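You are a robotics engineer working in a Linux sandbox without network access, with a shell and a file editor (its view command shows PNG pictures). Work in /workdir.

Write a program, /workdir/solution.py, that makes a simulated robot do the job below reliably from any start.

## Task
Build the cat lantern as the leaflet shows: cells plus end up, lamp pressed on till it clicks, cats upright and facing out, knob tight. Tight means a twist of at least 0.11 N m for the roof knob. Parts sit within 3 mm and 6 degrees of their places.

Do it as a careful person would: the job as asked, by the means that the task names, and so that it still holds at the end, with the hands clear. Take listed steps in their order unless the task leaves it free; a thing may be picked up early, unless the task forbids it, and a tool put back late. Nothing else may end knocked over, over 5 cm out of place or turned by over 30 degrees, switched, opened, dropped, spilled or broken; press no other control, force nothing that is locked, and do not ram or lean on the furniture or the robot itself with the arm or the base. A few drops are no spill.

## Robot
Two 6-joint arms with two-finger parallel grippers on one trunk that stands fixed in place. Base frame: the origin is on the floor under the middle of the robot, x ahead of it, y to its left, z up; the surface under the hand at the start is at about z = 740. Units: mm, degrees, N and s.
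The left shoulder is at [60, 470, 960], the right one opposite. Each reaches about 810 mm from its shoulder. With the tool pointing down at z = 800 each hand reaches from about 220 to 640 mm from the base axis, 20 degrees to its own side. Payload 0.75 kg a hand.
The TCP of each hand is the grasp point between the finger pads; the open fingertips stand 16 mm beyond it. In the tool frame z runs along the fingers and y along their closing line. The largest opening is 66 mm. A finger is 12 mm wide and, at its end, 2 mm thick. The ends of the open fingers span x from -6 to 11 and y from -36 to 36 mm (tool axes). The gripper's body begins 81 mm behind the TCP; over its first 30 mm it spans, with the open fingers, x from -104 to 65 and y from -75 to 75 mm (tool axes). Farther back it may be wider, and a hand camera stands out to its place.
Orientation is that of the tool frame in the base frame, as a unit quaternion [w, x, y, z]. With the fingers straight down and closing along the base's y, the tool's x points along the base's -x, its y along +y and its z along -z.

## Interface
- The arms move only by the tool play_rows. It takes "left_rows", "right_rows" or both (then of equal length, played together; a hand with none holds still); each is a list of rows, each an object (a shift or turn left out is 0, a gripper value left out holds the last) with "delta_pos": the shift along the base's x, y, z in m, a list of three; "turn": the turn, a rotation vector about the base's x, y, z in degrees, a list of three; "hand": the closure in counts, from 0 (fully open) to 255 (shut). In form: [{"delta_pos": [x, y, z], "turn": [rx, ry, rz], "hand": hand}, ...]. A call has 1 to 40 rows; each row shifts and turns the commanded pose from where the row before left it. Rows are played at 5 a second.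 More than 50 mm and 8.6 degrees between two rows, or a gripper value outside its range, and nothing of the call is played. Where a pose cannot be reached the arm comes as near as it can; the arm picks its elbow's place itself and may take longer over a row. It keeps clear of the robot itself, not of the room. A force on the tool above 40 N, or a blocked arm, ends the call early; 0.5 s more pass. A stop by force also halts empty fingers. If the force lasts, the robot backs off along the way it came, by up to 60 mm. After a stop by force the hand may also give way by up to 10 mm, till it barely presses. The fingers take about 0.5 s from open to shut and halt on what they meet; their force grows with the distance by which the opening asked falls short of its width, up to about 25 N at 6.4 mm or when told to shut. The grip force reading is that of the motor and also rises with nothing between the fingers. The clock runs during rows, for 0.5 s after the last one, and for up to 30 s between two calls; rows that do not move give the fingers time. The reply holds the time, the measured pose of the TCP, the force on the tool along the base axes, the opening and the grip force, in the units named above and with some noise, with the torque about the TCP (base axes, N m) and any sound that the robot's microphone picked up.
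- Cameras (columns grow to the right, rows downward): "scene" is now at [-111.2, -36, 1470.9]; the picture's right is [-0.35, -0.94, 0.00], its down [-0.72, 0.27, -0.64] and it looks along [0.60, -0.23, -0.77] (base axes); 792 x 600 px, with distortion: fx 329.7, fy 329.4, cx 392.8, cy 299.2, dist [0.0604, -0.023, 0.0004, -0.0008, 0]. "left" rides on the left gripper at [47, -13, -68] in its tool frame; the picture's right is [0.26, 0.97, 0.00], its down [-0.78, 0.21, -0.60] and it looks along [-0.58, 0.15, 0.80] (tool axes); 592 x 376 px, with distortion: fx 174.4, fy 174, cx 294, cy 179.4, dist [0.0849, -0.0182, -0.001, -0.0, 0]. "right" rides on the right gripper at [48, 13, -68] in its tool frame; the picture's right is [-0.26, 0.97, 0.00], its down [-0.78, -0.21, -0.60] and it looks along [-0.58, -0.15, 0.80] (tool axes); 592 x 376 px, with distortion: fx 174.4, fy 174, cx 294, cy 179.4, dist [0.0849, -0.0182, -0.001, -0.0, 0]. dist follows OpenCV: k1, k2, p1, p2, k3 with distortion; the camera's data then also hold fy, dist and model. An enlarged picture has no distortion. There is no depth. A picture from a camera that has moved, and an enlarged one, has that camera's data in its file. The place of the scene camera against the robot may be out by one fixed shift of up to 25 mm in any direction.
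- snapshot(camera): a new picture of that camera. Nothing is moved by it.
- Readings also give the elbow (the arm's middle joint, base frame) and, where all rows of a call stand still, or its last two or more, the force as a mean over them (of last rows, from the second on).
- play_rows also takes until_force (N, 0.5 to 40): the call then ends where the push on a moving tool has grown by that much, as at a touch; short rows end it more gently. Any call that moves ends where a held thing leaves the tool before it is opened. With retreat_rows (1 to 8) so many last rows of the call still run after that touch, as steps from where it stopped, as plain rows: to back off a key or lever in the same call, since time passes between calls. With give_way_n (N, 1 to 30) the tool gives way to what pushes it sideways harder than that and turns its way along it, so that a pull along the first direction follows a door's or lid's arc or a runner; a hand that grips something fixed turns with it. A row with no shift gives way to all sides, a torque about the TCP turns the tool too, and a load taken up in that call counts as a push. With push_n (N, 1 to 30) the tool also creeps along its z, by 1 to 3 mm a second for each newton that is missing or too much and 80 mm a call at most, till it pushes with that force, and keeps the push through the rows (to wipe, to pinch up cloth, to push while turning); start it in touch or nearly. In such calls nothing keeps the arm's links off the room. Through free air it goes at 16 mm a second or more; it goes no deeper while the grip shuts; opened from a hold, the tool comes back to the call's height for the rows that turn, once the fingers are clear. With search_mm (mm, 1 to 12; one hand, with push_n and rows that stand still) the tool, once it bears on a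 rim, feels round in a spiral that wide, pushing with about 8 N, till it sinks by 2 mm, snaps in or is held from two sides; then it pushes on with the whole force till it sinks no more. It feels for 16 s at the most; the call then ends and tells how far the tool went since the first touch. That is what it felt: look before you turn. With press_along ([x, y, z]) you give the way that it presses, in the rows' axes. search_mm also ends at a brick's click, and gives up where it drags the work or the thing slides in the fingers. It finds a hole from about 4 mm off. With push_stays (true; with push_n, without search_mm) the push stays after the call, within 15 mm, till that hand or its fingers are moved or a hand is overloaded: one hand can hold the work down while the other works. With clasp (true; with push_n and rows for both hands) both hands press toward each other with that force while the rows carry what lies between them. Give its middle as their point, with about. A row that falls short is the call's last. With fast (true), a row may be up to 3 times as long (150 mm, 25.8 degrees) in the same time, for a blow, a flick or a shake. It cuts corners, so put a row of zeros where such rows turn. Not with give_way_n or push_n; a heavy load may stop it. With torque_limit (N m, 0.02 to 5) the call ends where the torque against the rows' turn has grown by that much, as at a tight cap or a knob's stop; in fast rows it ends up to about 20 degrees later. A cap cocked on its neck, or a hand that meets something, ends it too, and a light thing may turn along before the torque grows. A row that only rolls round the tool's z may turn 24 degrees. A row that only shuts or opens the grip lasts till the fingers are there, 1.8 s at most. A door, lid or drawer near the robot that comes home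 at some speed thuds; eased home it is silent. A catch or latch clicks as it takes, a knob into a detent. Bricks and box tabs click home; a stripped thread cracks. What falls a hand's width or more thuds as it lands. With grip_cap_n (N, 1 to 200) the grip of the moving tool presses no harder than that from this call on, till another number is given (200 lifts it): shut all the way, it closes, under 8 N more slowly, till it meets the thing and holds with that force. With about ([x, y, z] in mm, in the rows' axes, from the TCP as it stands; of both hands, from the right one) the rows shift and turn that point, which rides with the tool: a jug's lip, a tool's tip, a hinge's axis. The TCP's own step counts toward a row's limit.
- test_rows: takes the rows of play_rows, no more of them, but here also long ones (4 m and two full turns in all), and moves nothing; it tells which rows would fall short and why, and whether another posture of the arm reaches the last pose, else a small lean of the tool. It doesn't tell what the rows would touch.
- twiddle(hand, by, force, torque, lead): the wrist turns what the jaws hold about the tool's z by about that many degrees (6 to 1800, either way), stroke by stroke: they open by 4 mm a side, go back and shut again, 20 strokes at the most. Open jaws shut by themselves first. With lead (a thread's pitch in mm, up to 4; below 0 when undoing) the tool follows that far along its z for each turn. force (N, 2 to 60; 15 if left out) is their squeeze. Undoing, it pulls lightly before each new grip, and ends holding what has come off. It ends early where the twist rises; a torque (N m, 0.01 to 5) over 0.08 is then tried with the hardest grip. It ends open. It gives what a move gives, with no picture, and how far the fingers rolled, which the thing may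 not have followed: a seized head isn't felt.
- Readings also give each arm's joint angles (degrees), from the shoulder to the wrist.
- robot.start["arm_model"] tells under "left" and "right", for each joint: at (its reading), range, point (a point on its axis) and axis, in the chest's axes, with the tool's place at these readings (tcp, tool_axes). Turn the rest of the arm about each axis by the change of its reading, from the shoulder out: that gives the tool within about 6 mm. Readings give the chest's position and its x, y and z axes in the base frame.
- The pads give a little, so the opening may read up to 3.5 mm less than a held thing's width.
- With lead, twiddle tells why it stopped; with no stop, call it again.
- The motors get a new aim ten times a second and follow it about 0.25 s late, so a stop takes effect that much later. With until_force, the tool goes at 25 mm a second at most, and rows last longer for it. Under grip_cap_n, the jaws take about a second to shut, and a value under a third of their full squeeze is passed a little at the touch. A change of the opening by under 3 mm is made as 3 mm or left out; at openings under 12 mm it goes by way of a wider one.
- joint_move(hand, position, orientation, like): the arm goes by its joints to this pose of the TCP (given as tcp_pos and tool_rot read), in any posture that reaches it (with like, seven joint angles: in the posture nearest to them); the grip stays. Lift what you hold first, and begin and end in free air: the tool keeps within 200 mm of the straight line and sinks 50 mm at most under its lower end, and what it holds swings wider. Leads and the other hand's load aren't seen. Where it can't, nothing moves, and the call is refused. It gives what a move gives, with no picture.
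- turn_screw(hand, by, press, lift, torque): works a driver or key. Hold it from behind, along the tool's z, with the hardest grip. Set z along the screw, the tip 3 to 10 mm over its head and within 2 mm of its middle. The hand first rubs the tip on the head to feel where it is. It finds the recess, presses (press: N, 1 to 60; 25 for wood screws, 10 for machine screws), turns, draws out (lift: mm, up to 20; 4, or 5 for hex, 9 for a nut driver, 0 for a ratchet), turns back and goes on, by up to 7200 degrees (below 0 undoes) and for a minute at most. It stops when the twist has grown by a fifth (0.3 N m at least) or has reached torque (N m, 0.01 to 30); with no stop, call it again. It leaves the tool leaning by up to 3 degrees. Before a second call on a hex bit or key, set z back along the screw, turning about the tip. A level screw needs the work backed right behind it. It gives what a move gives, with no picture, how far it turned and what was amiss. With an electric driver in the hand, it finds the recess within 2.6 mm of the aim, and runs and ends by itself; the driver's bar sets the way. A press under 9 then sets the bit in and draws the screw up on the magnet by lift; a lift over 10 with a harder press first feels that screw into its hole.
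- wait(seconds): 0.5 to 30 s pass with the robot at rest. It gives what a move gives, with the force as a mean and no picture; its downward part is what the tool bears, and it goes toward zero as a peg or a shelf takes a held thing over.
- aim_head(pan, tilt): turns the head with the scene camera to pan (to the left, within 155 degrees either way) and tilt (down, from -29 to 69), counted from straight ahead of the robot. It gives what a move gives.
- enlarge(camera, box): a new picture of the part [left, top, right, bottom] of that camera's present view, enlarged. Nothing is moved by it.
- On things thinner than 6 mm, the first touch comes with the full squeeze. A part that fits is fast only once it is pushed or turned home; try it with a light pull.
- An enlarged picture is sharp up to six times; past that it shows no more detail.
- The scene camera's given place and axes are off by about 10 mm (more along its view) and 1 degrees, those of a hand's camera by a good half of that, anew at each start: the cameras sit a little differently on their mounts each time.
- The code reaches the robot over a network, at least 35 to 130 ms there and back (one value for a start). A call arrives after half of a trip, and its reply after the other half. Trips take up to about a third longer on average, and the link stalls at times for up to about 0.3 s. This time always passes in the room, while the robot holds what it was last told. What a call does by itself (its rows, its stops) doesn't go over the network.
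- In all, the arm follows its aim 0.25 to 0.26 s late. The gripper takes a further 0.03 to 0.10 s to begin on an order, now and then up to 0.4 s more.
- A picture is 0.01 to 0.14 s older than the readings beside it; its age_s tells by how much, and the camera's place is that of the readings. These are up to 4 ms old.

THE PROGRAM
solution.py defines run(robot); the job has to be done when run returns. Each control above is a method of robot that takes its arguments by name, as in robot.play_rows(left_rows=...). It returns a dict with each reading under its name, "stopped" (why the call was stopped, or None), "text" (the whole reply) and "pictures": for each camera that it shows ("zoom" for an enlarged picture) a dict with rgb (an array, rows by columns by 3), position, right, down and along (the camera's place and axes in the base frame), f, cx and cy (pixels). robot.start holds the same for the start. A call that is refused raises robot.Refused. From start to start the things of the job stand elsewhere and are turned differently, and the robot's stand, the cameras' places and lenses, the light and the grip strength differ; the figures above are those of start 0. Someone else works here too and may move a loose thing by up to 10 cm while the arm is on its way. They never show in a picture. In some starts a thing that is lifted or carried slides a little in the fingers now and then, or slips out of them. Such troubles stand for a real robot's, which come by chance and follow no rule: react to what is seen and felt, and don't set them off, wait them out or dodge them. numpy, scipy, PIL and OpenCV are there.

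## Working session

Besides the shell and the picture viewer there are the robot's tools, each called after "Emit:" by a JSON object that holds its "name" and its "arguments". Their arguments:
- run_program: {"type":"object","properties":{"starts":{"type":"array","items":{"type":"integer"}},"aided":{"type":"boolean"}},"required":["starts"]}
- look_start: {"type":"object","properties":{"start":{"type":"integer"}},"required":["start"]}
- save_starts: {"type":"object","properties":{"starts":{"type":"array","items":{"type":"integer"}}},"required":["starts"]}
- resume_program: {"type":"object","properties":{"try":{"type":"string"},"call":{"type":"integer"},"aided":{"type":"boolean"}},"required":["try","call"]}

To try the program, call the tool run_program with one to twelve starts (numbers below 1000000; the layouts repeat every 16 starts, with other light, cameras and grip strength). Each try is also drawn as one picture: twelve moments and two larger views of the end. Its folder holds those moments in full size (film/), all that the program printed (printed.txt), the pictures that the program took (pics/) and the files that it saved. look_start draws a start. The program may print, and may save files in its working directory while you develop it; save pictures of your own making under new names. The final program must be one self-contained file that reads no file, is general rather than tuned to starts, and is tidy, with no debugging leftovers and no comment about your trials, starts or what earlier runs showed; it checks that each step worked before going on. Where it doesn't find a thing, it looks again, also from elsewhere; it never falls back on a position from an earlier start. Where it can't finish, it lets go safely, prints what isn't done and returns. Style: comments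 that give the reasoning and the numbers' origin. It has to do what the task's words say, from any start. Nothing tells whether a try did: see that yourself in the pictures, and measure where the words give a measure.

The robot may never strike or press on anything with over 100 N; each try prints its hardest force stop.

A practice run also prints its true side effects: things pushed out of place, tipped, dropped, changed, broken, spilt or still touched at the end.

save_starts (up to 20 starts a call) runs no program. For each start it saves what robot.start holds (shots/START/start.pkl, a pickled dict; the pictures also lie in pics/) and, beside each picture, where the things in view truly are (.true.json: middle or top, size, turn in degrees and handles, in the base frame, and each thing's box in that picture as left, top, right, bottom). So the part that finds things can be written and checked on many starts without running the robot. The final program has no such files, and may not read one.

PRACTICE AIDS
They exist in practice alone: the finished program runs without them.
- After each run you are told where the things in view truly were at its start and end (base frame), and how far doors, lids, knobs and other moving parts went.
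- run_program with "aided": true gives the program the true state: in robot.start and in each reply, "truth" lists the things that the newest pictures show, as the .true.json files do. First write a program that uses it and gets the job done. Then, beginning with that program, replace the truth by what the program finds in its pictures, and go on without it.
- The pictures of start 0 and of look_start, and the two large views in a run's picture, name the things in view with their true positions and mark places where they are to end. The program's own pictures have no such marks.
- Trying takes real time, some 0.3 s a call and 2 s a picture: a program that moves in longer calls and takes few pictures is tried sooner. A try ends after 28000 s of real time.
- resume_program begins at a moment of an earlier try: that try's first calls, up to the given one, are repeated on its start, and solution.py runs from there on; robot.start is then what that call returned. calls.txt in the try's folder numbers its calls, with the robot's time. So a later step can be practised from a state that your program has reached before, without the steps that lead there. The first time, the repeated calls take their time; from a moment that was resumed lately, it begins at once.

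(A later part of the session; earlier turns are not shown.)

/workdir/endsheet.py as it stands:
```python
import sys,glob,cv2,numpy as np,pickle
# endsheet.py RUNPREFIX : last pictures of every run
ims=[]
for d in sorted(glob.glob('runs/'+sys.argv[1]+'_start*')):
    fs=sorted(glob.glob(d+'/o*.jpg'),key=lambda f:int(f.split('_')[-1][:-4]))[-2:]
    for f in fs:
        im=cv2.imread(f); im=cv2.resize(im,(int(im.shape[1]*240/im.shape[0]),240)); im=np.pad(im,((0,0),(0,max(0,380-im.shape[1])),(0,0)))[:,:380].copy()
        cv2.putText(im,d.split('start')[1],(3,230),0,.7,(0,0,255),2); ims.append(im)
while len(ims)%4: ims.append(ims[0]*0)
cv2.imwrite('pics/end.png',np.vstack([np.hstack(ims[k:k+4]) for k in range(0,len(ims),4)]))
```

```bash
cd /workdir
ls runs/020_start64 | head -20; ls runs/020_start64/film 2>/dev/null; grep -E "TROUBLE|BLOCKED|doubtful|NARROW|twist|KNOB" runs/020_*/out.txt | cut -c1-220; python endsheet.py 020
```

```text
calls.txt
film
film.png
log.pkl
o0006_1.jpg
o0008_2.jpg
o0010_3.jpg
o0012_4.jpg
o0014_5.jpg
o0017_6.jpg
o0019_7.jpg
o0021_8.jpg
o0023_9.jpg
o0025_10.jpg
o0056_11.jpg
o0056_12.jpg
o0065_13.jpg
o0065_14.jpg
o0075_15.jpg
o0075_16.jpg
00_0s.png
01_65s.png
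02_111s.png
03_215s.png
04_339s.png
05_475s.png
06_730s.png
07_947s.png
08_1181s.png
09_1465s.png
10_1709s.png
11_2091s.png
runs/020_start64/out.txt: 162.3 #60 travel left 3 [-58.3   41.55  71.3   -3.95  61.56  -2.44] NARROW
runs/020_start64/out.txt: 565.9 #328 TROUBLE the post has moved
runs/020_start64/out.txt: 635.8 #382 BLOCKED post
runs/020_start64/out.txt: 648.1 #392 BLOCKED post
runs/020_start64/out.txt: 660.4 #402 BLOCKED post
runs/020_start64/out.txt: 672.5 #412 BLOCKED post
runs/020_start64/out.txt: 683.8 #422 BLOCKED post
runs/020_start64/out.txt: 698.7 #437 BLOCKED post
runs/020_start64/out.txt: 701.0 #439 TROUBLE the post does not go into its seat
runs/020_start64/out.txt: 716.9 #452 BLOCKED post
runs/020_start64/out.txt: 728.5 #462 BLOCKED post
runs/020_start64/out.txt: 744.2 #477 BLOCKED post
runs/020_start64/out.txt: 756.2 #487 BLOCKED post
runs/020_start64/out.txt: 768.0 #497 BLOCKED post
runs/020_start64/out.txt: 779.9 #507 BLOCKED post
runs/020_start64/out.txt: 782.2 #509 TROUBLE the post does not go into its seat
runs/020_start64/out.txt: 797.8 #522 BLOCKED post
runs/020_start64/out.txt: 809.9 #532 BLOCKED post
runs/020_start64/out.txt: 821.7 #542 BLOCKED post
runs/020_start64/out.txt: 833.2 #552 BLOCKED post
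runs/020_start64/out.txt: 844.8 #562 BLOCKED post
runs/020_start64/out.txt: 858.7 #577 BLOCKED post
runs/020_start64/out.txt: 861.0 #579 TROUBLE the post does not go into its seat
runs/020_start64/out.txt: 872.1 #588 TROUBLE the post has moved
runs/020_start64/out.txt: 926.6 #620 BLOCKED post
runs/020_start64/out.txt: 938.0 #630 BLOCKED post
runs/020_start64/out.txt: 949.5 #640 BLOCKED post
runs/020_start64/out.txt: 960.1 #650 BLOCKED post
runs/020_start64/out.txt: 970.9 #660 BLOCKED post
runs/020_start64/out.txt: 982.3 #670 BLOCKED post
runs/020_start64/out.txt: 993.6 #680 BLOCKED post
runs/020_start64/out.txt: 996.0 #682 TROUBLE the post does not go into its seat
runs/020_start64/out.txt:1019.4 #696 BLOCKED post
runs/020_start64/out.txt:1031.0 #706 BLOCKED post
runs/020_start64/out.txt:1042.0 #716 BLOCKED post
runs/020_start64/out.txt:1053.7 #726 BLOCKED post
runs/020_start64/out.txt:1065.8 #736 BLOCKED post
runs/020_start64/out.txt:1077.0 #746 BLOCKED post
runs/020_start64/out.txt:1088.6 #756 BLOCKED post
runs/020_start64/out.txt:1090.9 #758 TROUBLE the post does not go into its seat
runs/020_start64/out.txt:1102.5 #767 TROUBLE the post has moved
runs/020_start64/out.txt:1190.5 #831 BLOCKED post
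runs/020_start64/out.txt:1246.5 #875 BLOCKED post
runs/020_start64/out.txt:1456.6 #1037 BLOCKED panel
runs/020_start64/out.txt:1521.4 #1090 BLOCKED panel
runs/020_start64/out.txt:1827.1 #1316 KNOB 6.93 0.09 lean 0.48 False
runs/020_start64/out.txt:1865.7 #1329 KNOB 5.85 0.09 lean 0.24 False
runs/020_start64/out.txt:1901.3 #1342 KNOB 4.70 0.12 lean 0.26 False
runs/020_start64/out.txt:1937.4 #1355 KNOB 3.44 0.15 lean 0.50 False
runs/020_start64/out.txt:1975.7 #1369 KNOB 2.50 0.08 lean 0.20 False
runs/020_start64/out.txt:2012.1 #1382 KNOB 1.24 0.09 lean 0.35 False
runs/020_start64/out.txt:2050.3 #1396 KNOB -0.12 0.28 lean 0.24 False
runs/020_start64/out.txt:2070.3 #1407 KNOB -0.32 0.46 lean 0.83 True
runs/020_start64/out.txt:2071.1 #1408   twist 0.03 [  1.7    2.63 168.49] [5.5 6.2 3.9]
runs/020_start64/out.txt:2071.9 #1409   twist 0.12 [  1.7    2.63 168.49] [1.6 2.  3.3]
runs/020_start64/out.txt:2072.7 #1410   twist 0.12 [  1.79   2.72 168.49] [5.8 6.7 5.7]
runs/020_start64/out.txt:2073.6 #1411   twist 0.15 [  1.8    2.72 168.6 ] [ 1.2 -0.4  3.7]
runs/020_start64/out.txt:2074.4 #1412   twist 0.13 [  1.81   2.75 168.7 ] [1.2 1.3 2.8]
runs/020_start64/out.txt:2075.2 #1413   twist 0.17 [  1.9    2.74 168.7 ] [0.5 1.7 3.3]
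runs/020_start64/out.txt:2076.0 #1414   twist 0.19 [  1.9    2.74 168.8 ] [0.5 1.  2.5]
runs/020_start64/out.txt:2076.8 #1415   twist 0.20 [  2.     2.74 168.8 ] [2.1 0.9 2.8]
runs/020_start64/out.txt:2077.6 #1416   twist 0.21 [  2.     2.74 168.8 ] [1.3 1.3 2.3]
runs/020_start64/out.txt:2078.4 #1417   twist 0.20 [  2.09   2.73 168.8 ] [1.  1.8 2.7]
runs/020_start64/out.txt:2079.3 #1418   twist 0.22 [  2.09   2.73 168.8 ] [2.7 1.3 3.2]
runs/020_start64/out.txt:2080.1 #1419   twist 0.23 [  2.09   2.73 168.8 ] [1.4 1.3 2.8]
runs/020_start64/out.txt:2080.9 #1420   twist 0.20 [  2.11   2.72 168.8 ] [1.6 1.  2.5]
runs/020_start65/out.txt: 916.4 #622 BLOCKED panel
runs/020_start65/out.txt:1340.7 #952 KNOB 7.08 0.08 lean 0.19 False
runs/020_start65/out.txt:1380.0 #967 KNOB 5.91 0.12 lean 0.14 False
runs/020_start65/out.txt:1412.3 #980 KNOB 4.79 0.25 lean 0.34 False
runs/020_start65/out.txt:1446.9 #993 KNOB 3.66 0.19 lean 0.30 False
runs/020_start65/out.txt:1485.4 #1008 KNOB 2.51 0.42 lean 0.59 False
runs/020_start65/out.txt:1519.6 #1021 KNOB 1.34 0.32 lean 0.38 False
runs/020_start65/out.txt:1556.5 #1034 KNOB 0.22 0.87 lean 0.82 False
runs/020_start65/out.txt:1577.6 #1045 KNOB -0.64 0.58 lean 0.66 True
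runs/020_start65/out.txt:1578.3 #1046   twist -0.01 [  2.59   2.09 167.8 ] [4.4 2.3 1.5]
runs/020_start65/out.txt:1579.1 #1047   twist 0.04 [  2.59   2.09 167.71] [5.8 2.5 2.1]
runs/020_start65/out.txt:1579.9 #1048   twist 0.14 [  2.6    2.   167.82] [-3.9 -4.4 -0.2]
runs/020_start65/out.txt:1580.7 #1049   twist 0.09 [  2.68   1.99 167.94] [-5.  -2.9 -0.2]
runs/020_start65/out.txt:1581.5 #1050   twist 0.18 [  2.69   1.89 168.04] [-5.1 -4.  -1. ]
runs/020_start65/out.txt:1582.4 #1051   twist 0.20 [  1.96   1.65 168.32] [-16.3 -12.8  -0.8]
runs/020_start65/out.txt:1583.2 #1052   twist 0.23 [  2.2    1.88 168.32] [7.3 5.6 3.8]
runs/020_start65/out.txt:1584.0 #1053   twist 0.23 [  2.27   1.84 168.23] [-2.1 -2.3  0.3]
runs/020_start66/out.txt:1145.2 #794 BLOCKED panel
runs/020_start66/out.txt:1300.0 #923 KNOB 7.47 0.30 lean 25.41 False
runs/020_start66/out.txt:1323.2 #935 KNOB 7.12 0.21 lean 25.35 False
runs/020_start66/out.txt:1349.1 #948 KNOB 6.64 0.14 lean 25.22 False
runs/020_start66/out.txt:1376.8 #963 KNOB 6.06 0.13 lean 25.33 False
runs/020_start66/out.txt:1406.2 #978 KNOB 5.74 0.09 lean 25.07 False
runs/020_start66/out.txt:1428.7 #989 KNOB 5.32 0.25 lean 25.33 False
runs/020_start66/out.txt:1451.4 #1001 KNOB 4.87 0.31 lean 25.27 False
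runs/020_start66/out.txt:1475.7 #1014 KNOB 4.32 0.15 lean 25.08 False
runs/020_start66/out.txt:1501.8 #1028 KNOB 3.86 0.26 lean 25.17 False
runs/020_start66/out.txt:1527.6 #1042 KNOB 3.49 0.26 lean 25.20 False
runs/020_start66/out.txt:1550.6 #1053 KNOB 3.06 0.28 lean 25.26 False
runs/020_start66/out.txt:1574.1 #1065 KNOB 2.47 0.19 lean 25.23 False
runs/020_start66/out.txt:1596.6 #1077 KNOB 2.02 0.19 lean 25.21 False
runs/020_start66/out.txt:1619.8 #1089 KNOB 1.64 0.22 lean 25.37 False
runs/020_start66/out.txt:1642.2 #1101 KNOB 1.36 0.23 lean 25.28 False
runs/020_start66/out.txt:1665.7 #1113 KNOB 0.92 0.26 lean 25.23 False
runs/020_start66/out.txt:1690.5 #1125 KNOB 0.40 0.21 lean 25.29 False
runs/020_start66/out.txt:1714.2 #1137 KNOB -0.13 0.18 lean 16.48 True
runs/020_start66/out.txt:1715.0 #1138   twist 0.03 [  0.57   0.24 170.67] [12.1 10.7  5.8]
runs/020_start66/out.txt:1715.9 #1139   twist -0.04 [  0.07  -0.03 170.79] [5.6 4.7 4.5]
runs/020_start66/out.txt:1716.7 #1140   twist 0.01 [ -0.02   0.08 170.9 ] [3.5 2.  2.1]
runs/020_start66/out.txt:1717.4 #1141   twist 0.14 [ -0.05   0.08 170.94] [3.2 2.  3.2]
runs/020_start66/out.txt:1718.2 #1142   twist 0.09 [ -0.04  -0.   170.94] [1.7 0.6 2.6]
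runs/020_start66/out.txt:1719.0 #1143   twist 0.14 [  0.07  -0.15 170.98] [0.5 0.1 1.3]
runs/020_start66/out.txt:1719.8 #1144   twist 0.19 [  0.29   0.15 170.85] [0.5 1.4 2. ]
runs/020_start66/out.txt:1720.6 #1145   twist 0.11 [  0.16   0.03 170.82] [-0.5 -1.2  0.6]
runs/020_start66/out.txt:1721.4 #1146   twist 0.19 [  0.07  -0.09 170.86] [ 0.4 -0.9  0. ]
runs/020_start66/out.txt:1722.2 #1147   twist 0.15 [  0.04  -0.15 170.81] [5.  3.8 2.3]
runs/020_start66/out.txt:1723.0 #1148   twist 0.16 [ -0.28  -0.57 170.84] [-6.5 -6.8 -0.6]
runs/020_start66/out.txt:1723.8 #1149   twist 0.10 [ -0.36  -0.46 170.91] [4.6 3.4 4.2]
runs/020_start66/out.txt:1724.5 #1150   twist 0.14 [ -0.5   -0.59 170.97] [-1.8 -2.2 -0.1]
runs/020_start66/out.txt:1725.3 #1151   twist 0.17 [ -0.71  -0.91 171.03] [-7.6 -8.3 -0.6]
runs/020_start66/out.txt:1726.1 #1152   twist 0.17 [ -0.91  -0.62 171.07] [1.8 0.9 2.7]
runs/020_start66/out.txt:1726.9 #1153   twist 0.26 [ -0.91  -0.65 171.06] [1.6 2.1 2.8]
runs/020_start66/out.txt:1727.7 #1154   twist 0.25 [ -0.93  -0.84 171.05] [ 0.5 -0.4  1.8]
runs/020_start67/out.txt: 115.3 #51 doubtful diffuser 0.55 [-194.65  -90.4     0.24] 89.30
runs/020_start67/out.txt: 156.2 #54 doubtful cell 0.55 [-162.67  362.14   -6.43] 88.70
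runs/020_start67/out.txt: 213.6 #79 BLOCKED cell
runs/020_start67/out.txt: 262.4 #120 BLOCKED cell
runs/020_start67/out.txt: 738.3 #499 BLOCKED panel
runs/020_start67/out.txt:1158.2 #839 KNOB 7.80 0.16 lean 25.15 False
runs/020_start67/out.txt:1179.1 #850 KNOB 7.39 0.17 lean 25.28 False
runs/020_start67/out.txt:1199.7 #861 KNOB 7.21 0.11 lean 25.27 False
runs/020_start67/out.txt:1222.2 #872 KNOB 6.70 0.22 lean 25.01 False
runs/020_start67/out.txt:1244.1 #884 KNOB 6.46 0.14 lean 25.03 False
runs/020_start67/out.txt:1266.5 #896 KNOB 5.94 0.10 lean 25.07 False
runs/020_start67/out.txt:1289.6 #907 KNOB 5.57 0.25 lean 24.87 False
runs/020_start67/out.txt:1305.8 #922 KNOB 4.91 0.29 lean 25.03 False
runs/020_start67/out.txt:1329.0 #934 KNOB 4.83 0.14 lean 25.23 False
runs/020_start67/out.txt:1352.3 #946 KNOB 4.54 0.16 lean 24.87 False
runs/020_start67/out.txt:1373.2 #957 KNOB 4.14 0.11 lean 25.09 False
runs/020_start67/out.txt:1387.3 #968 KNOB 4.10 0.23 lean 25.13 False
runs/020_start67/out.txt:1412.8 #981 KNOB 3.87 0.18 lean 25.12 False
runs/020_start67/out.txt:1426.0 #991 KNOB 3.71 0.22 lean 25.21 False
runs/020_start67/out.txt:1449.5 #1004 KNOB 3.41 0.16 lean 25.03 False
runs/020_start67/out.txt:1470.7 #1015 KNOB 2.99 0.18 lean 24.91 False
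runs/020_start67/out.txt:1495.7 #1027 KNOB 2.57 0.16 lean 24.82 False
runs/020_start67/out.txt:1520.3 #1039 KNOB 2.13 0.16 lean 24.95 False
runs/020_start67/out.txt:1541.5 #1050 KNOB 1.64 0.27 lean 24.89 False
runs/020_start67/out.txt:1562.6 #1061 KNOB 1.30 0.13 lean 24.92 False
runs/020_start67/out.txt:1585.5 #1072 KNOB 0.85 0.35 lean 25.03 False
runs/020_start67/out.txt:1607.1 #1084 KNOB 0.56 0.20 lean 25.16 False
runs/020_start67/out.txt:1627.6 #1096 KNOB 0.82 0.37 lean 15.80 True
runs/020_start67/out.txt:1628.4 #1097   twist 0.04 [ -1.31  -0.68 170.17] [5.2 6.6 3.2]
runs/020_start67/out.txt:1629.1 #1098   twist 0.07 [ -1.03  -0.7  170.06] [6.5 6.2 4.5]
runs/020_start67/out.txt:1629.9 #1099   twist 0.07 [ -1.33  -0.81 170.1 ] [-0.9 -2.1  1.7]
runs/020_start67/out.txt:1630.7 #1100   twist 0.12 [ -0.72  -0.8  170.11] [6.4 7.  4.5]
runs/020_start67/out.txt:1631.5 #1101   twist 0.13 [ -0.53  -0.64 170.17] [11.3 12.1  6.8]
runs/020_start67/out.txt:1632.2 #1102   twist 0.16 [ -0.52  -0.54 170.14] [11.1 12.4  6.9]
runs/020_start67/out.txt:1633.0 #1103   twist 0.15 [ -0.52  -0.06 170.31] [10.4 11.6  6.7]
runs/020_start67/out.txt:1633.8 #1104   twist 0.25 [ -0.97  -0.07 170.25] [-1.  -1.5  0.5]
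runs/020_start67/out.txt:1634.5 #1105   twist 0.23 [ -1.07  -0.27 170.25] [-0.3 -2.2  0.3]
runs/020_start67/out.txt:1635.5 #1106   twist 0.23 [ -1.11  -0.33 170.21] [5.4 5.4 4.3]
runs/020_start68/out.txt: 119.9 #53 doubtful cell 0.45 [124.13 334.87  25.18] 0.17
runs/020_start68/out.txt: 154.1 #55 doubtful knob 0.42 [-219.38  -86.34   -1.01] 62.29
runs/020_start68/out.txt: 195.3 #68 travel left 3 [-57.87  52.08  50.35   1.3   73.94   1.53] NARROW
runs/020_start68/out.txt:1281.6 #906 KNOB 7.72 0.18 lean 24.95 False
runs/020_start68/out.txt:1304.2 #917 KNOB 7.30 0.13 lean 24.97 False
runs/020_start68/out.txt:1327.5 #929 KNOB 6.81 0.18 lean 25.03 False
runs/020_start68/out.txt:1349.0 #940 KNOB 6.39 0.30 lean 25.17 False
runs/020_start68/out.txt:1370.9 #951 KNOB 6.04 0.19 lean 24.99 False
runs/020_start68/out.txt:1396.7 #964 KNOB 5.74 0.24 lean 25.06 False
runs/020_start68/out.txt:1419.4 #976 KNOB 5.19 0.27 lean 25.09 False
runs/020_start68/out.txt:1441.4 #987 KNOB 4.76 0.21 lean 25.13 False
runs/020_start68/out.txt:1466.5 #999 KNOB 4.44 0.22 lean 24.98 False
runs/020_start68/out.txt:1489.8 #1011 KNOB 3.98 0.21 lean 25.11 False
runs/020_start68/out.txt:1514.3 #1023 KNOB 3.60 0.15 lean 25.01 False
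runs/020_start68/out.txt:1539.8 #1036 KNOB 3.24 0.27 lean 25.13 False
runs/020_start68/out.txt:1564.1 #1049 KNOB 2.81 0.20 lean 25.12 False
runs/020_start68/out.txt:1587.1 #1060 KNOB 2.33 0.22 lean 25.07 False
runs/020_start68/out.txt:1608.1 #1071 KNOB 1.87 0.18 lean 25.08 False
runs/020_start68/out.txt:1636.4 #1084 KNOB 1.44 0.25 lean 25.21 False
runs/020_start68/out.txt:1662.5 #1097 KNOB 1.04 0.21 lean 25.06 False
runs/020_start68/out.txt:1687.5 #1110 KNOB 0.50 0.70 lean 25.29 False
runs/020_start68/out.txt:1706.9 #1121 KNOB 0.25 0.49 lean 16.41 True
runs/020_start68/out.txt:1707.6 #1122   twist -0.06 [  0.93   0.03 170.73] [-4.2 -3.6  0. ]
runs/020_start68/out.txt:1708.4 #1123   twist 0.02 [  0.55   0.23 170.72] [0.1 0.  1.4]
runs/020_start68/out.txt:1709.2 #1124   twist 0.01 [  1.23   0.11 170.82] [ 0.4 -0.5  1.5]
runs/020_start68/out.txt:1710.0 #1125   twist 0.01 [  0.54   0.52 170.92] [-4.  -3.1  0.6]
runs/020_start68/out.txt:1710.7 #1126   twist 0.11 [  0.65   0.62 170.92] [8.5 7.7 4.3]
runs/020_start68/out.txt:1711.5 #1127   twist 0.14 [  0.95   0.64 170.91] [7.5 7.  3.9]
runs/020_start68/out.txt:1712.2 #1128   twist 0.09 [  0.77   0.63 170.91] [-4.5 -4.4  1.1]
runs/020_start68/out.txt:1713.0 #1129   twist 0.18 [  0.65   0.21 170.91] [-6.2 -5.5 -0.8]
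runs/020_start68/out.txt:1713.8 #1130   twist 0.14 [  0.56   0.22 170.91] [ 1.  -0.5  2.5]
runs/020_start68/out.txt:1714.5 #1131   twist 0.14 [  0.65   0.2  170.9 ] [0.7 1.  1.9]
runs/020_start68/out.txt:1715.4 #1132   twist 0.21 [  0.42  -0.3  171.1 ] [-3.2 -2.7  0.2]
runs/020_start68/out.txt:1716.1 #1133   twist 0.15 [  0.33  -0.19 171.11] [-6.2 -6.3 -0.3]
runs/020_start68/out.txt:1716.9 #1134   twist 0.14 [  1.04   0.31 170.91] [4.3 3.7 3.3]
runs/020_start68/out.txt:1717.6 #1135   twist 0.18 [  0.33  -0.12 171.2 ] [-0.9 -1.2  0.8]
runs/020_start68/out.txt:1718.4 #1136   twist 0.18 [  0.24  -0.01 171.2 ] [-0.9 -0.9 -0.5]
runs/020_start68/out.txt:1719.1 #1137   twist 0.33 [  0.23   0.08 171.2 ] [-3.1 -2.3  0.2]
runs/020_start71/out.txt: 827.1 #587 BLOCKED panel
runs/020_start71/out.txt:1130.4 #821 KNOB 6.85 0.29 lean 0.16 False
runs/020_start71/out.txt:1164.3 #834 KNOB 5.82 0.21 lean 0.27 False
runs/020_start71/out.txt:1193.4 #846 KNOB 4.25 0.51 lean 0.60 True
runs/020_start71/out.txt:1194.2 #847   twist -0.06 [  3.48   2.3  173.58] [3.6 1.8 2.9]
runs/020_start71/out.txt:1195.0 #848   twist 0.09 [  3.18   2.08 173.49] [-6.3 -4.4  1. ]
< truncated lines 234-283 >
...7 False
runs/020_start72/out.txt:1622.1 #1063 KNOB 0.12 0.59 lean 0.55 True
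runs/020_start72/out.txt:1622.9 #1064   twist -0.00 [ -4.8   -1.32 169.83] [6.7 6.8 2.8]
runs/020_start72/out.txt:1623.7 #1065   twist 0.00 [ -5.01  -1.59 170.12] [2.9 2.2 2.7]
runs/020_start72/out.txt:1624.5 #1066   twist 0.10 [ -4.82  -1.51 170.12] [5.1 4.  3.8]
runs/020_start72/out.txt:1625.2 #1067   twist 0.10 [ -4.73  -1.42 170.22] [-4.2 -4.8  0.2]
runs/020_start72/out.txt:1626.0 #1068   twist 0.12 [ -5.12  -1.51 170.32] [2.2 1.8 1.6]
runs/020_start72/out.txt:1626.8 #1069   twist 0.15 [ -5.13  -1.52 170.29] [ 2.1 -0.1  1.5]
runs/020_start72/out.txt:1627.6 #1070   twist 0.17 [ -5.13  -1.42 170.3 ] [-4.9 -7.2 -0.9]
runs/020_start72/out.txt:1628.4 #1071   twist 0.15 [ -5.23  -1.11 170.59] [ 0.4 -0.8  2.3]
runs/020_start72/out.txt:1629.1 #1072   twist 0.21 [ -5.31  -0.89 170.31] [5.8 4.7 2.5]
runs/020_start72/out.txt:1629.9 #1073   twist 0.22 [ -5.4   -0.79 170.31] [ 1.1 -0.7  1.1]
runs/020_start72/out.txt:1630.7 #1074   twist 0.16 [ -5.42  -0.81 170.21] [3.7 3.4 2.8]
runs/020_start72/out.txt:1631.5 #1075   twist 0.22 [ -5.41  -0.8  170.21] [ 1.4 -0.1  2.2]
runs/020_start72/out.txt:1632.2 #1076   twist 0.22 [ -5.51  -0.81 170.31] [-2.9 -3.8  0.5]
runs/020_start72/out.txt:1633.0 #1077   twist 0.21 [ -5.52  -0.71 170.23] [-6.4 -8.5  0. ]
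runs/020_start72/out.txt:1633.8 #1078   twist 0.22 [ -5.52  -0.42 170.3 ] [-13.3 -16.1   0.3]
runs/020_start72/out.txt:1634.6 #1079   twist 0.23 [ -5.12   0.15 170.24] [7.6 7.8 5.1]
runs/020_start74/out.txt: 124.5 #53 doubtful diffuser 0.55 [-125.23  -18.92    9.33] 0.10
runs/020_start74/out.txt: 212.1 #88 TROUBLE the cell does not sit right
runs/020_start74/out.txt: 386.6 #222 BLOCKED lamp
runs/020_start74/out.txt: 616.8 #410 BLOCKED post
runs/020_start74/out.txt: 923.7 #665 BLOCKED panel
runs/020_start74/out.txt:1012.3 #733 BLOCKED panel
runs/020_start74/out.txt:1162.9 #860 KNOB 7.07 0.18 lean 0.53 False
runs/020_start74/out.txt:1197.8 #875 KNOB 5.95 0.10 lean 0.25 False
runs/020_start74/out.txt:1232.9 #888 KNOB 4.80 0.07 lean 0.09 False
runs/020_start74/out.txt:1265.0 #901 KNOB 3.83 0.09 lean 0.11 False
runs/020_start74/out.txt:1302.8 #916 KNOB 2.56 0.14 lean 0.19 False
runs/020_start74/out.txt:1341.9 #932 KNOB 1.19 0.11 lean 0.13 False
runs/020_start74/out.txt:1379.8 #947 KNOB 0.03 0.21 lean 0.34 False
runs/020_start74/out.txt:1412.3 #959 KNOB -0.41 0.49 lean 0.49 True
runs/020_start74/out.txt:1413.1 #960   twist -0.01 [ -3.46  -1.01 168.2 ] [0.4 0.2 0.4]
runs/020_start74/out.txt:1413.8 #961   twist 0.10 [ -3.55  -1.   168.3 ] [0.7 1.3 1.6]
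runs/020_start74/out.txt:1414.6 #962   twist 0.15 [ -3.54  -0.98 168.32] [2.4 3.  3.7]
runs/020_start74/out.txt:1415.4 #963   twist 0.08 [ -3.55  -0.99 168.41] [-2.6 -4.6 -0.3]
runs/020_start74/out.txt:1416.2 #964   twist 0.10 [ -3.55  -0.99 168.41] [2.3 3.8 2.6]
runs/020_start74/out.txt:1416.9 #965   twist 0.14 [ -3.56  -0.99 168.41] [-3.6 -5.8  0.7]
runs/020_start74/out.txt:1417.7 #966   twist 0.23 [ -3.45  -0.99 168.51] [-3.7 -6.9  0.2]
runs/020_start74/out.txt:1418.5 #967   twist 0.27 [ -3.55  -0.98 168.51] [2.1 3.1 2.5]
runs/020_start74/out.txt:1419.2 #968   twist 0.24 [ -3.55  -0.89 168.61] [ -7.2 -10.6  -0.8]
runs/020_start75/out.txt: 123.3 #53 doubtful cell 0.48 [-161.7   178.5    -6.76] 88.77
runs/020_start75/out.txt: 382.5 #200 BLOCKED cell
runs/020_start75/out.txt: 556.9 #361 BLOCKED post
runs/020_start75/out.txt: 785.7 #554 BLOCKED panel
runs/020_start75/out.txt: 802.7 #574 BLOCKED panel
runs/020_start75/out.txt: 814.4 #584 BLOCKED panel
runs/020_start75/out.txt: 828.6 #599 BLOCKED panel
runs/020_start75/out.txt: 831.0 #601 TROUBLE the panel does not go into its seat
runs/020_start75/out.txt: 849.3 #614 BLOCKED panel
runs/020_start75/out.txt: 860.9 #624 BLOCKED panel
runs/020_start75/out.txt: 872.4 #634 BLOCKED panel
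runs/020_start75/out.txt: 884.3 #644 BLOCKED panel
runs/020_start75/out.txt: 896.1 #654 BLOCKED panel
runs/020_start75/out.txt: 907.5 #664 BLOCKED panel
runs/020_start75/out.txt: 919.3 #674 BLOCKED panel
runs/020_start75/out.txt: 921.8 #676 TROUBLE the panel does not go into its seat
runs/020_start75/out.txt: 940.0 #689 BLOCKED panel
runs/020_start75/out.txt: 951.9 #699 BLOCKED panel
runs/020_start75/out.txt: 963.9 #709 BLOCKED panel
runs/020_start75/out.txt: 976.2 #719 BLOCKED panel
runs/020_start75/out.txt: 988.1 #729 BLOCKED panel
runs/020_start75/out.txt:1000.4 #739 BLOCKED panel
runs/020_start75/out.txt:1012.7 #749 BLOCKED panel
runs/020_start75/out.txt:1015.1 #751 TROUBLE the panel does not go into its seat
runs/020_start75/out.txt:1099.2 #807 BLOCKED panel
runs/020_start75/out.txt:1136.9 #842 travel left 2 [-43.93  49.18  60.57  11.33  89.71  47.71] NARROW
runs/020_start75/out.txt:1683.4 #1274 KNOB 7.38 0.20 lean 0.44 False
runs/020_start75/out.txt:1717.5 #1289 KNOB 6.12 0.18 lean 0.35 False
runs/020_start75/out.txt:1755.5 #1305 KNOB 5.07 0.59 lean 0.65 False
runs/020_start75/out.txt:1791.3 #1319 KNOB 3.88 0.37 lean 0.50 False
runs/020_start75/out.txt:1830.3 #1333 KNOB 2.73 0.21 lean 0.26 False
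runs/020_start75/out.txt:1868.1 #1355 KNOB 1.38 0.50 lean 0.56 False
runs/020_start75/out.txt:1903.2 #1369 KNOB 0.44 0.28 lean 0.29 False
runs/020_start75/out.txt:1922.0 #1380 KNOB -0.31 0.64 lean 0.45 True
runs/020_start75/out.txt:1922.8 #1381   twist -0.03 [  0.29   3.08 171.29] [-1.7 -1.5  0.5]
runs/020_start75/out.txt:1923.5 #1382   twist 0.03 [ -0.31   2.99 171.29] [-8.3 -7.5 -0.3]
runs/020_start75/out.txt:1924.2 #1383   twist 0.06 [  0.01   3.31 171.3 ] [4.5 3.3 1.5]
runs/020_start75/out.txt:1925.0 #1384   twist 0.13 [  0.4    3.27 170.61] [-2.7 -1.8  0.2]
runs/020_start75/out.txt:1925.7 #1385   twist 0.07 [  1.1    3.29 170.4 ] [4.7 2.7 2.1]
runs/020_start75/out.txt:1926.5 #1386   twist 0.18 [  0.4    2.58 170.4 ] [-1.1 -1.6  0.9]
runs/020_start75/out.txt:1927.2 #1387   twist 0.22 [  0.4    2.58 170.4 ] [0.8 0.7 1.6]
runs/020_start75/out.txt:1928.0 #1388   twist 0.24 [  0.4    2.58 170.4 ] [5.1 3.5 2.1]
runs/020_start75/out.txt:1928.7 #1389   twist 0.26 [  0.4    2.58 170.4 ] [-0.9 -1.8 -0.2]
runs/020_start76/out.txt: 190.6 #75 BLOCKED cell
runs/020_start76/out.txt: 209.1 #97 TROUBLE the cell does not sit right
runs/020_start76/out.txt: 768.7 #519 TROUBLE the panel does not sit right
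runs/020_start76/out.txt:1276.0 #894 KNOB 7.41 0.18 lean 25.35 False
runs/020_start76/out.txt:1298.1 #905 KNOB 6.89 0.38 lean 25.56 False
runs/020_start76/out.txt:1321.5 #916 KNOB 6.62 0.34 lean 25.50 False
runs/020_start76/out.txt:1347.5 #928 KNOB 6.26 0.32 lean 25.15 False
runs/020_start76/out.txt:1370.4 #939 KNOB 5.96 0.28 lean 25.36 False
runs/020_start76/out.txt:1395.0 #950 KNOB 5.48 0.31 lean 25.31 False
runs/020_start76/out.txt:1419.7 #961 KNOB 5.21 0.20 lean 25.33 False
runs/020_start76/out.txt:1442.1 #972 KNOB 4.71 0.19 lean 25.23 False
runs/020_start76/out.txt:1466.7 #983 KNOB 4.26 0.19 lean 25.42 False
runs/020_start76/out.txt:1493.7 #997 KNOB 3.90 0.40 lean 25.36 False
runs/020_start76/out.txt:1515.8 #1008 KNOB 3.60 0.25 lean 25.50 False
runs/020_start76/out.txt:1543.3 #1021 KNOB 3.16 0.26 lean 25.34 False
runs/020_start76/out.txt:1567.9 #1032 KNOB 2.74 0.27 lean 25.39 False
runs/020_start76/out.txt:1592.9 #1043 KNOB 2.39 0.32 lean 25.45 False
runs/020_start76/out.txt:1618.7 #1055 KNOB 2.13 0.29 lean 25.42 False
runs/020_start76/out.txt:1642.0 #1066 KNOB 1.30 0.28 lean 25.49 False
runs/020_start76/out.txt:1668.5 #1079 KNOB 1.00 0.28 lean 25.52 False
runs/020_start76/out.txt:1696.2 #1091 KNOB 0.67 0.31 lean 25.43 False
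runs/020_start76/out.txt:1719.5 #1104 KNOB -0.21 0.27 lean 16.75 True
runs/020_start76/out.txt:1720.3 #1105   twist 0.02 [ -0.23  -0.18 170.59] [12.4 13.9  7.3]
runs/020_start76/out.txt:1721.2 #1106   twist -0.04 [ -0.33  -0.45 170.67] [3.3 3.1 2.1]
runs/020_start76/out.txt:1722.0 #1107   twist 0.05 [ -0.25  -0.67 170.66] [8.9 9.  3.3]
runs/020_start76/out.txt:1722.9 #1108   twist 0.07 [ -0.06  -0.68 170.75] [10.  11.7  4.9]
runs/020_start76/out.txt:1723.7 #1109   twist 0.03 [ -0.58  -0.88 170.72] [-3.7 -4.7  0.1]
runs/020_start76/out.txt:1724.6 #1110   twist 0.04 [ -0.19  -1.29 170.8 ] [2.6 2.  1.9]
runs/020_start76/out.txt:1725.4 #1111   twist 0.01 [ -0.21  -0.71 170.67] [11.1 11.4  5. ]
runs/020_start76/out.txt:1726.2 #1112   twist 0.02 [ -0.1   -0.82 170.66] [6.9 7.7 3.2]
runs/020_start76/out.txt:1727.1 #1113   twist 0.08 [ -0.01  -0.92 170.73] [6.6 8.1 3.6]
runs/020_start76/out.txt:1727.9 #1114   twist 0.06 [ -0.02  -1.01 170.72] [7.4 7.9 3. ]
runs/020_start76/out.txt:1728.8 #1115   twist 0.06 [  0.09  -1.11 170.81] [9.5 9.4 4.4]
runs/020_start76/out.txt:1729.6 #1116   twist 0.02 [ -0.43  -1.4  170.76] [-3.2 -3.6 -0.9]
runs/020_start76/out.txt:1730.5 #1117   twist 0.05 [ -0.24  -1.41 170.84] [6.2 6.7 3.9]
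runs/020_start76/out.txt:1731.3 #1118   twist 0.04 [ -0.16  -1.14 170.73] [0.1 0.4 1.4]
runs/020_start76/out.txt:1732.2 #1119   twist 0.05 [  0.03  -1.36 170.81] [-1.5 -1.2 -0.5]
runs/020_start76/out.txt:1733.0 #1120   twist 0.06 [ -0.5   -1.75 170.69] [1.6 2.4 2.6]
runs/020_start76/out.txt:1733.8 #1121   twist 0.03 [ -0.21  -1.96 170.68] [2.  1.3 2.4]
runs/020_start76/out.txt:1734.7 #1122   twist 0.09 [ -0.81  -2.04 170.74] [0.9 0.2 2. ]
runs/020_start76/out.txt:1735.5 #1123   twist 0.08 [ -0.62  -2.16 170.82] [ 1.1 -0.5  1.5]
runs/020_start76/out.txt:1736.3 #1124   twist 0.03 [ -0.63  -2.25 170.9 ] [-3.  -6.2 -0.2]
runs/020_start76/out.txt:1737.2 #1125   twist 0.06 [ -1.02  -2.35 171.08] [-5.9 -7.3 -0.7]
runs/020_start76/out.txt:1738.0 #1126   twist -0.00 [ -0.91  -2.44 171.22] [-0.5 -2.4  0.2]
runs/020_start76/out.txt:1738.9 #1127   twist 0.04 [ -1.03  -2.64 171.21] [-4.3 -7.5  0.4]
runs/020_start76/out.txt:1739.7 #1128   twist 0.02 [ -1.35  -2.78 171.29] [-6.8 -9.2  0.3]
runs/020_start76/out.txt:1740.6 #1129   twist 0.02 [ -1.54  -3.15 171.39] [ -8.8 -12.2   0.4]
runs/020_start76/out.txt:1759.6 #1140 KNOB 0.06 0.78 lean 26.02 False
runs/020_start76/out.txt:1784.8 #1152 KNOB -0.05 0.20 lean 16.89 True
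runs/020_start76/out.txt:1785.6 #1153   twist 0.00 [  0.12  -0.2  167.66] [11.9 13.5  6.6]
runs/020_start76/out.txt:1786.5 #1154   twist 0.05 [  0.09  -0.33 167.67] [ 9.3 12.   5.2]
runs/020_start76/out.txt:1787.3 #1155   twist 0.10 [  0.51  -0.7  167.56] [11.6 11.4  6.7]
runs/020_start76/out.txt:1788.3 #1156   twist 0.09 [ -0.03  -0.54 167.63] [7.3 7.2 3.5]
runs/020_start76/out.txt:1789.1 #1157   twist 0.16 [  0.06  -0.56 167.61] [12.9 14.6  6.5]
runs/020_start76/out.txt:1789.9 #1158   twist 0.15 [ -0.05  -0.67 167.59] [13.4 15.5  6.4]
runs/020_start76/out.txt:1790.8 #1159   twist 0.19 [ -0.07  -0.79 167.66] [12.2 14.3  6. ]
runs/020_start76/out.txt:1791.6 #1160   twist 0.17 [ -0.07  -0.78 167.65] [12.3 14.1  6.4]
runs/020_start76/out.txt:1792.4 #1161   twist 0.24 [ -0.08  -0.9  167.64] [0.8 2.2 2.1]
runs/020_start76/out.txt:1793.3 #1162   twist 0.30 [ -0.7   -1.27 167.87] [-3.2 -6.3  0.9]
runs/020_start77/out.txt:1180.6 #875 TROUBLE the knob is not where it was
runs/020_start77/out.txt:1276.8 #938 KNOB 7.52 0.25 lean 0.14 False
runs/020_start77/out.txt:1315.9 #952 KNOB 6.94 0.41 lean 0.49 False
runs/020_start77/out.txt:1347.8 #965 KNOB 5.10 0.09 lean 0.15 False
runs/020_start77/out.txt:1381.8 #979 KNOB 4.12 0.31 lean 0.46 False
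runs/020_start77/out.txt:1417.7 #994 KNOB 2.88 0.28 lean 0.22 False
runs/020_start77/out.txt:1451.0 #1007 KNOB 1.85 0.20 lean 0.29 False
runs/020_start77/out.txt:1483.8 #1021 KNOB 0.82 0.89 lean 1.10 False
runs/020_start77/out.txt:1507.3 #1033 KNOB -0.17 0.30 lean 0.45 True
runs/020_start77/out.txt:1508.1 #1034   twist -0.01 [  1.89   2.22 170.58] [2.3 2.8 1.9]
runs/020_start77/out.txt:1508.8 #1035   twist 0.07 [  1.89   2.13 170.58] [0.9 2.2 1.7]
runs/020_start77/out.txt:1509.6 #1036   twist 0.14 [  1.89   2.22 170.58] [7.4 5.9 3.6]
runs/020_start77/out.txt:1510.3 #1037   twist 0.14 [  1.89   2.22 170.68] [6.7 6.4 3.8]
runs/020_start77/out.txt:1511.2 #1038   twist 0.18 [  1.99   2.23 170.68] [7.3 7.6 6.2]
runs/020_start77/out.txt:1511.9 #1039   twist 0.19 [  0.98   1.21 171.09] [-4.2 -4.7 -0.5]
runs/020_start77/out.txt:1512.7 #1040   twist 0.16 [  1.08   1.23 171.  ] [1.5 0.5 1.3]
runs/020_start77/out.txt:1513.4 #1041   twist 0.17 [  1.09   1.23 171.  ] [1.4 0.9 0.9]
runs/020_start77/out.txt:1514.2 #1042   twist 0.17 [  1.1    1.34 170.99] [ 1.3 -0.3  1.3]
runs/020_start77/out.txt:1514.9 #1043   twist 0.16 [  1.11   1.25 170.99] [-5.2 -5.2 -0.8]
runs/020_start77/out.txt:1515.7 #1044   twist 0.20 [  1.19   1.33 170.98] [-5.1 -4.4  0.4]
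runs/020_start77/out.txt:1516.4 #1045   twist 0.22 [  1.2    1.33 170.99] [0.2 0.9 1.4]
runs/020_start77/out.txt:1517.2 #1046   twist 0.19 [  1.2    1.32 170.99] [1.5 0.5 0.9]
runs/020_start77/out.txt:1517.9 #1047   twist 0.22 [  1.2    1.32 170.98] [ 0.3 -0.4  0.3]
runs/020_start77/out.txt:1518.8 #1048   twist 0.22 [  1.2    1.32 170.98] [0.9 0.3 1.1]
runs/020_start77/out.txt:1519.6 #1049   twist 0.21 [  1.22   1.32 170.99] [1.7 1.5 0.7]
runs/020_start79/out.txt: 705.9 #503 BLOCKED panel
runs/020_start79/out.txt: 929.5 #675 TROUBLE the panel does not sit right
runs/020_start79/out.txt:1152.0 #864 KNOB 7.56 0.05 lean 25.16 False
runs/020_start79/out.txt:1172.6 #875 KNOB 7.07 0.19 lean 25.26 False
runs/020_start79/out.txt:1195.4 #886 KNOB 6.72 0.13 lean 25.23 False
runs/020_start79/out.txt:1223.3 #900 KNOB 6.43 0.08 lean 25.07 False
runs/020_start79/out.txt:1244.2 #911 KNOB 6.02 0.09 lean 25.06 False
runs/020_start79/out.txt:1269.4 #923 KNOB 5.70 0.12 lean 25.09 False
runs/020_start79/out.txt:1294.0 #936 KNOB 5.27 0.07 lean 25.12 False
runs/020_start79/out.txt:1319.2 #948 KNOB 4.77 0.07 lean 25.07 False
runs/020_start79/out.txt:1340.8 #959 KNOB 4.42 0.06 lean 25.01 False
runs/020_start79/out.txt:1361.7 #970 KNOB 4.00 0.16 lean 25.18 False
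runs/020_start79/out.txt:1387.3 #982 KNOB 3.60 0.18 lean 25.11 False
runs/020_start79/out.txt:1408.1 #993 KNOB 3.40 0.23 lean 24.74 False
runs/020_start79/out.txt:1429.3 #1004 KNOB 2.88 0.14 lean 24.88 False
runs/020_start79/out.txt:1453.1 #1015 KNOB 2.39 0.19 lean 25.04 False
runs/020_start79/out.txt:1482.5 #1030 KNOB 1.85 0.11 lean 25.24 False
runs/020_start79/out.txt:1509.5 #1043 KNOB 1.41 0.30 lean 24.92 False
runs/020_start79/out.txt:1531.5 #1055 KNOB 1.08 0.34 lean 25.15 False
runs/020_start79/out.txt:1555.3 #1068 KNOB 0.80 0.29 lean 25.07 False
runs/020_start79/out.txt:1581.2 #1081 KNOB 0.50 0.12 lean 24.87 False
runs/020_start79/out.txt:1604.5 #1093 KNOB 0.20 0.30 lean 15.86 True
runs/020_start79/out.txt:1605.4 #1094   twist -0.01 [ -0.35  -0.45 169.17] [ -9.6 -11.   -0.5]
runs/020_start79/out.txt:1606.1 #1095   twist 0.03 [ -0.36  -0.84 169.49] [-10.8 -11.4  -0.2]
runs/020_start79/out.txt:1606.9 #1096   twist 0.02 [  0.77  -0.89 169.54] [-2.1 -2.6  1. ]
runs/020_start79/out.txt:1607.7 #1097   twist 0.18 [  0.47  -0.61 169.43] [-3.5 -4.9  1. ]
runs/020_start79/out.txt:1608.4 #1098   twist 0.23 [ -0.02  -0.32 169.41] [-4.4 -6.   0.1]
runs/020_start79/out.txt:1609.2 #1099   twist 0.30 [ -0.29  -0.07 169.37] [-4.  -7.4  0.2]
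```

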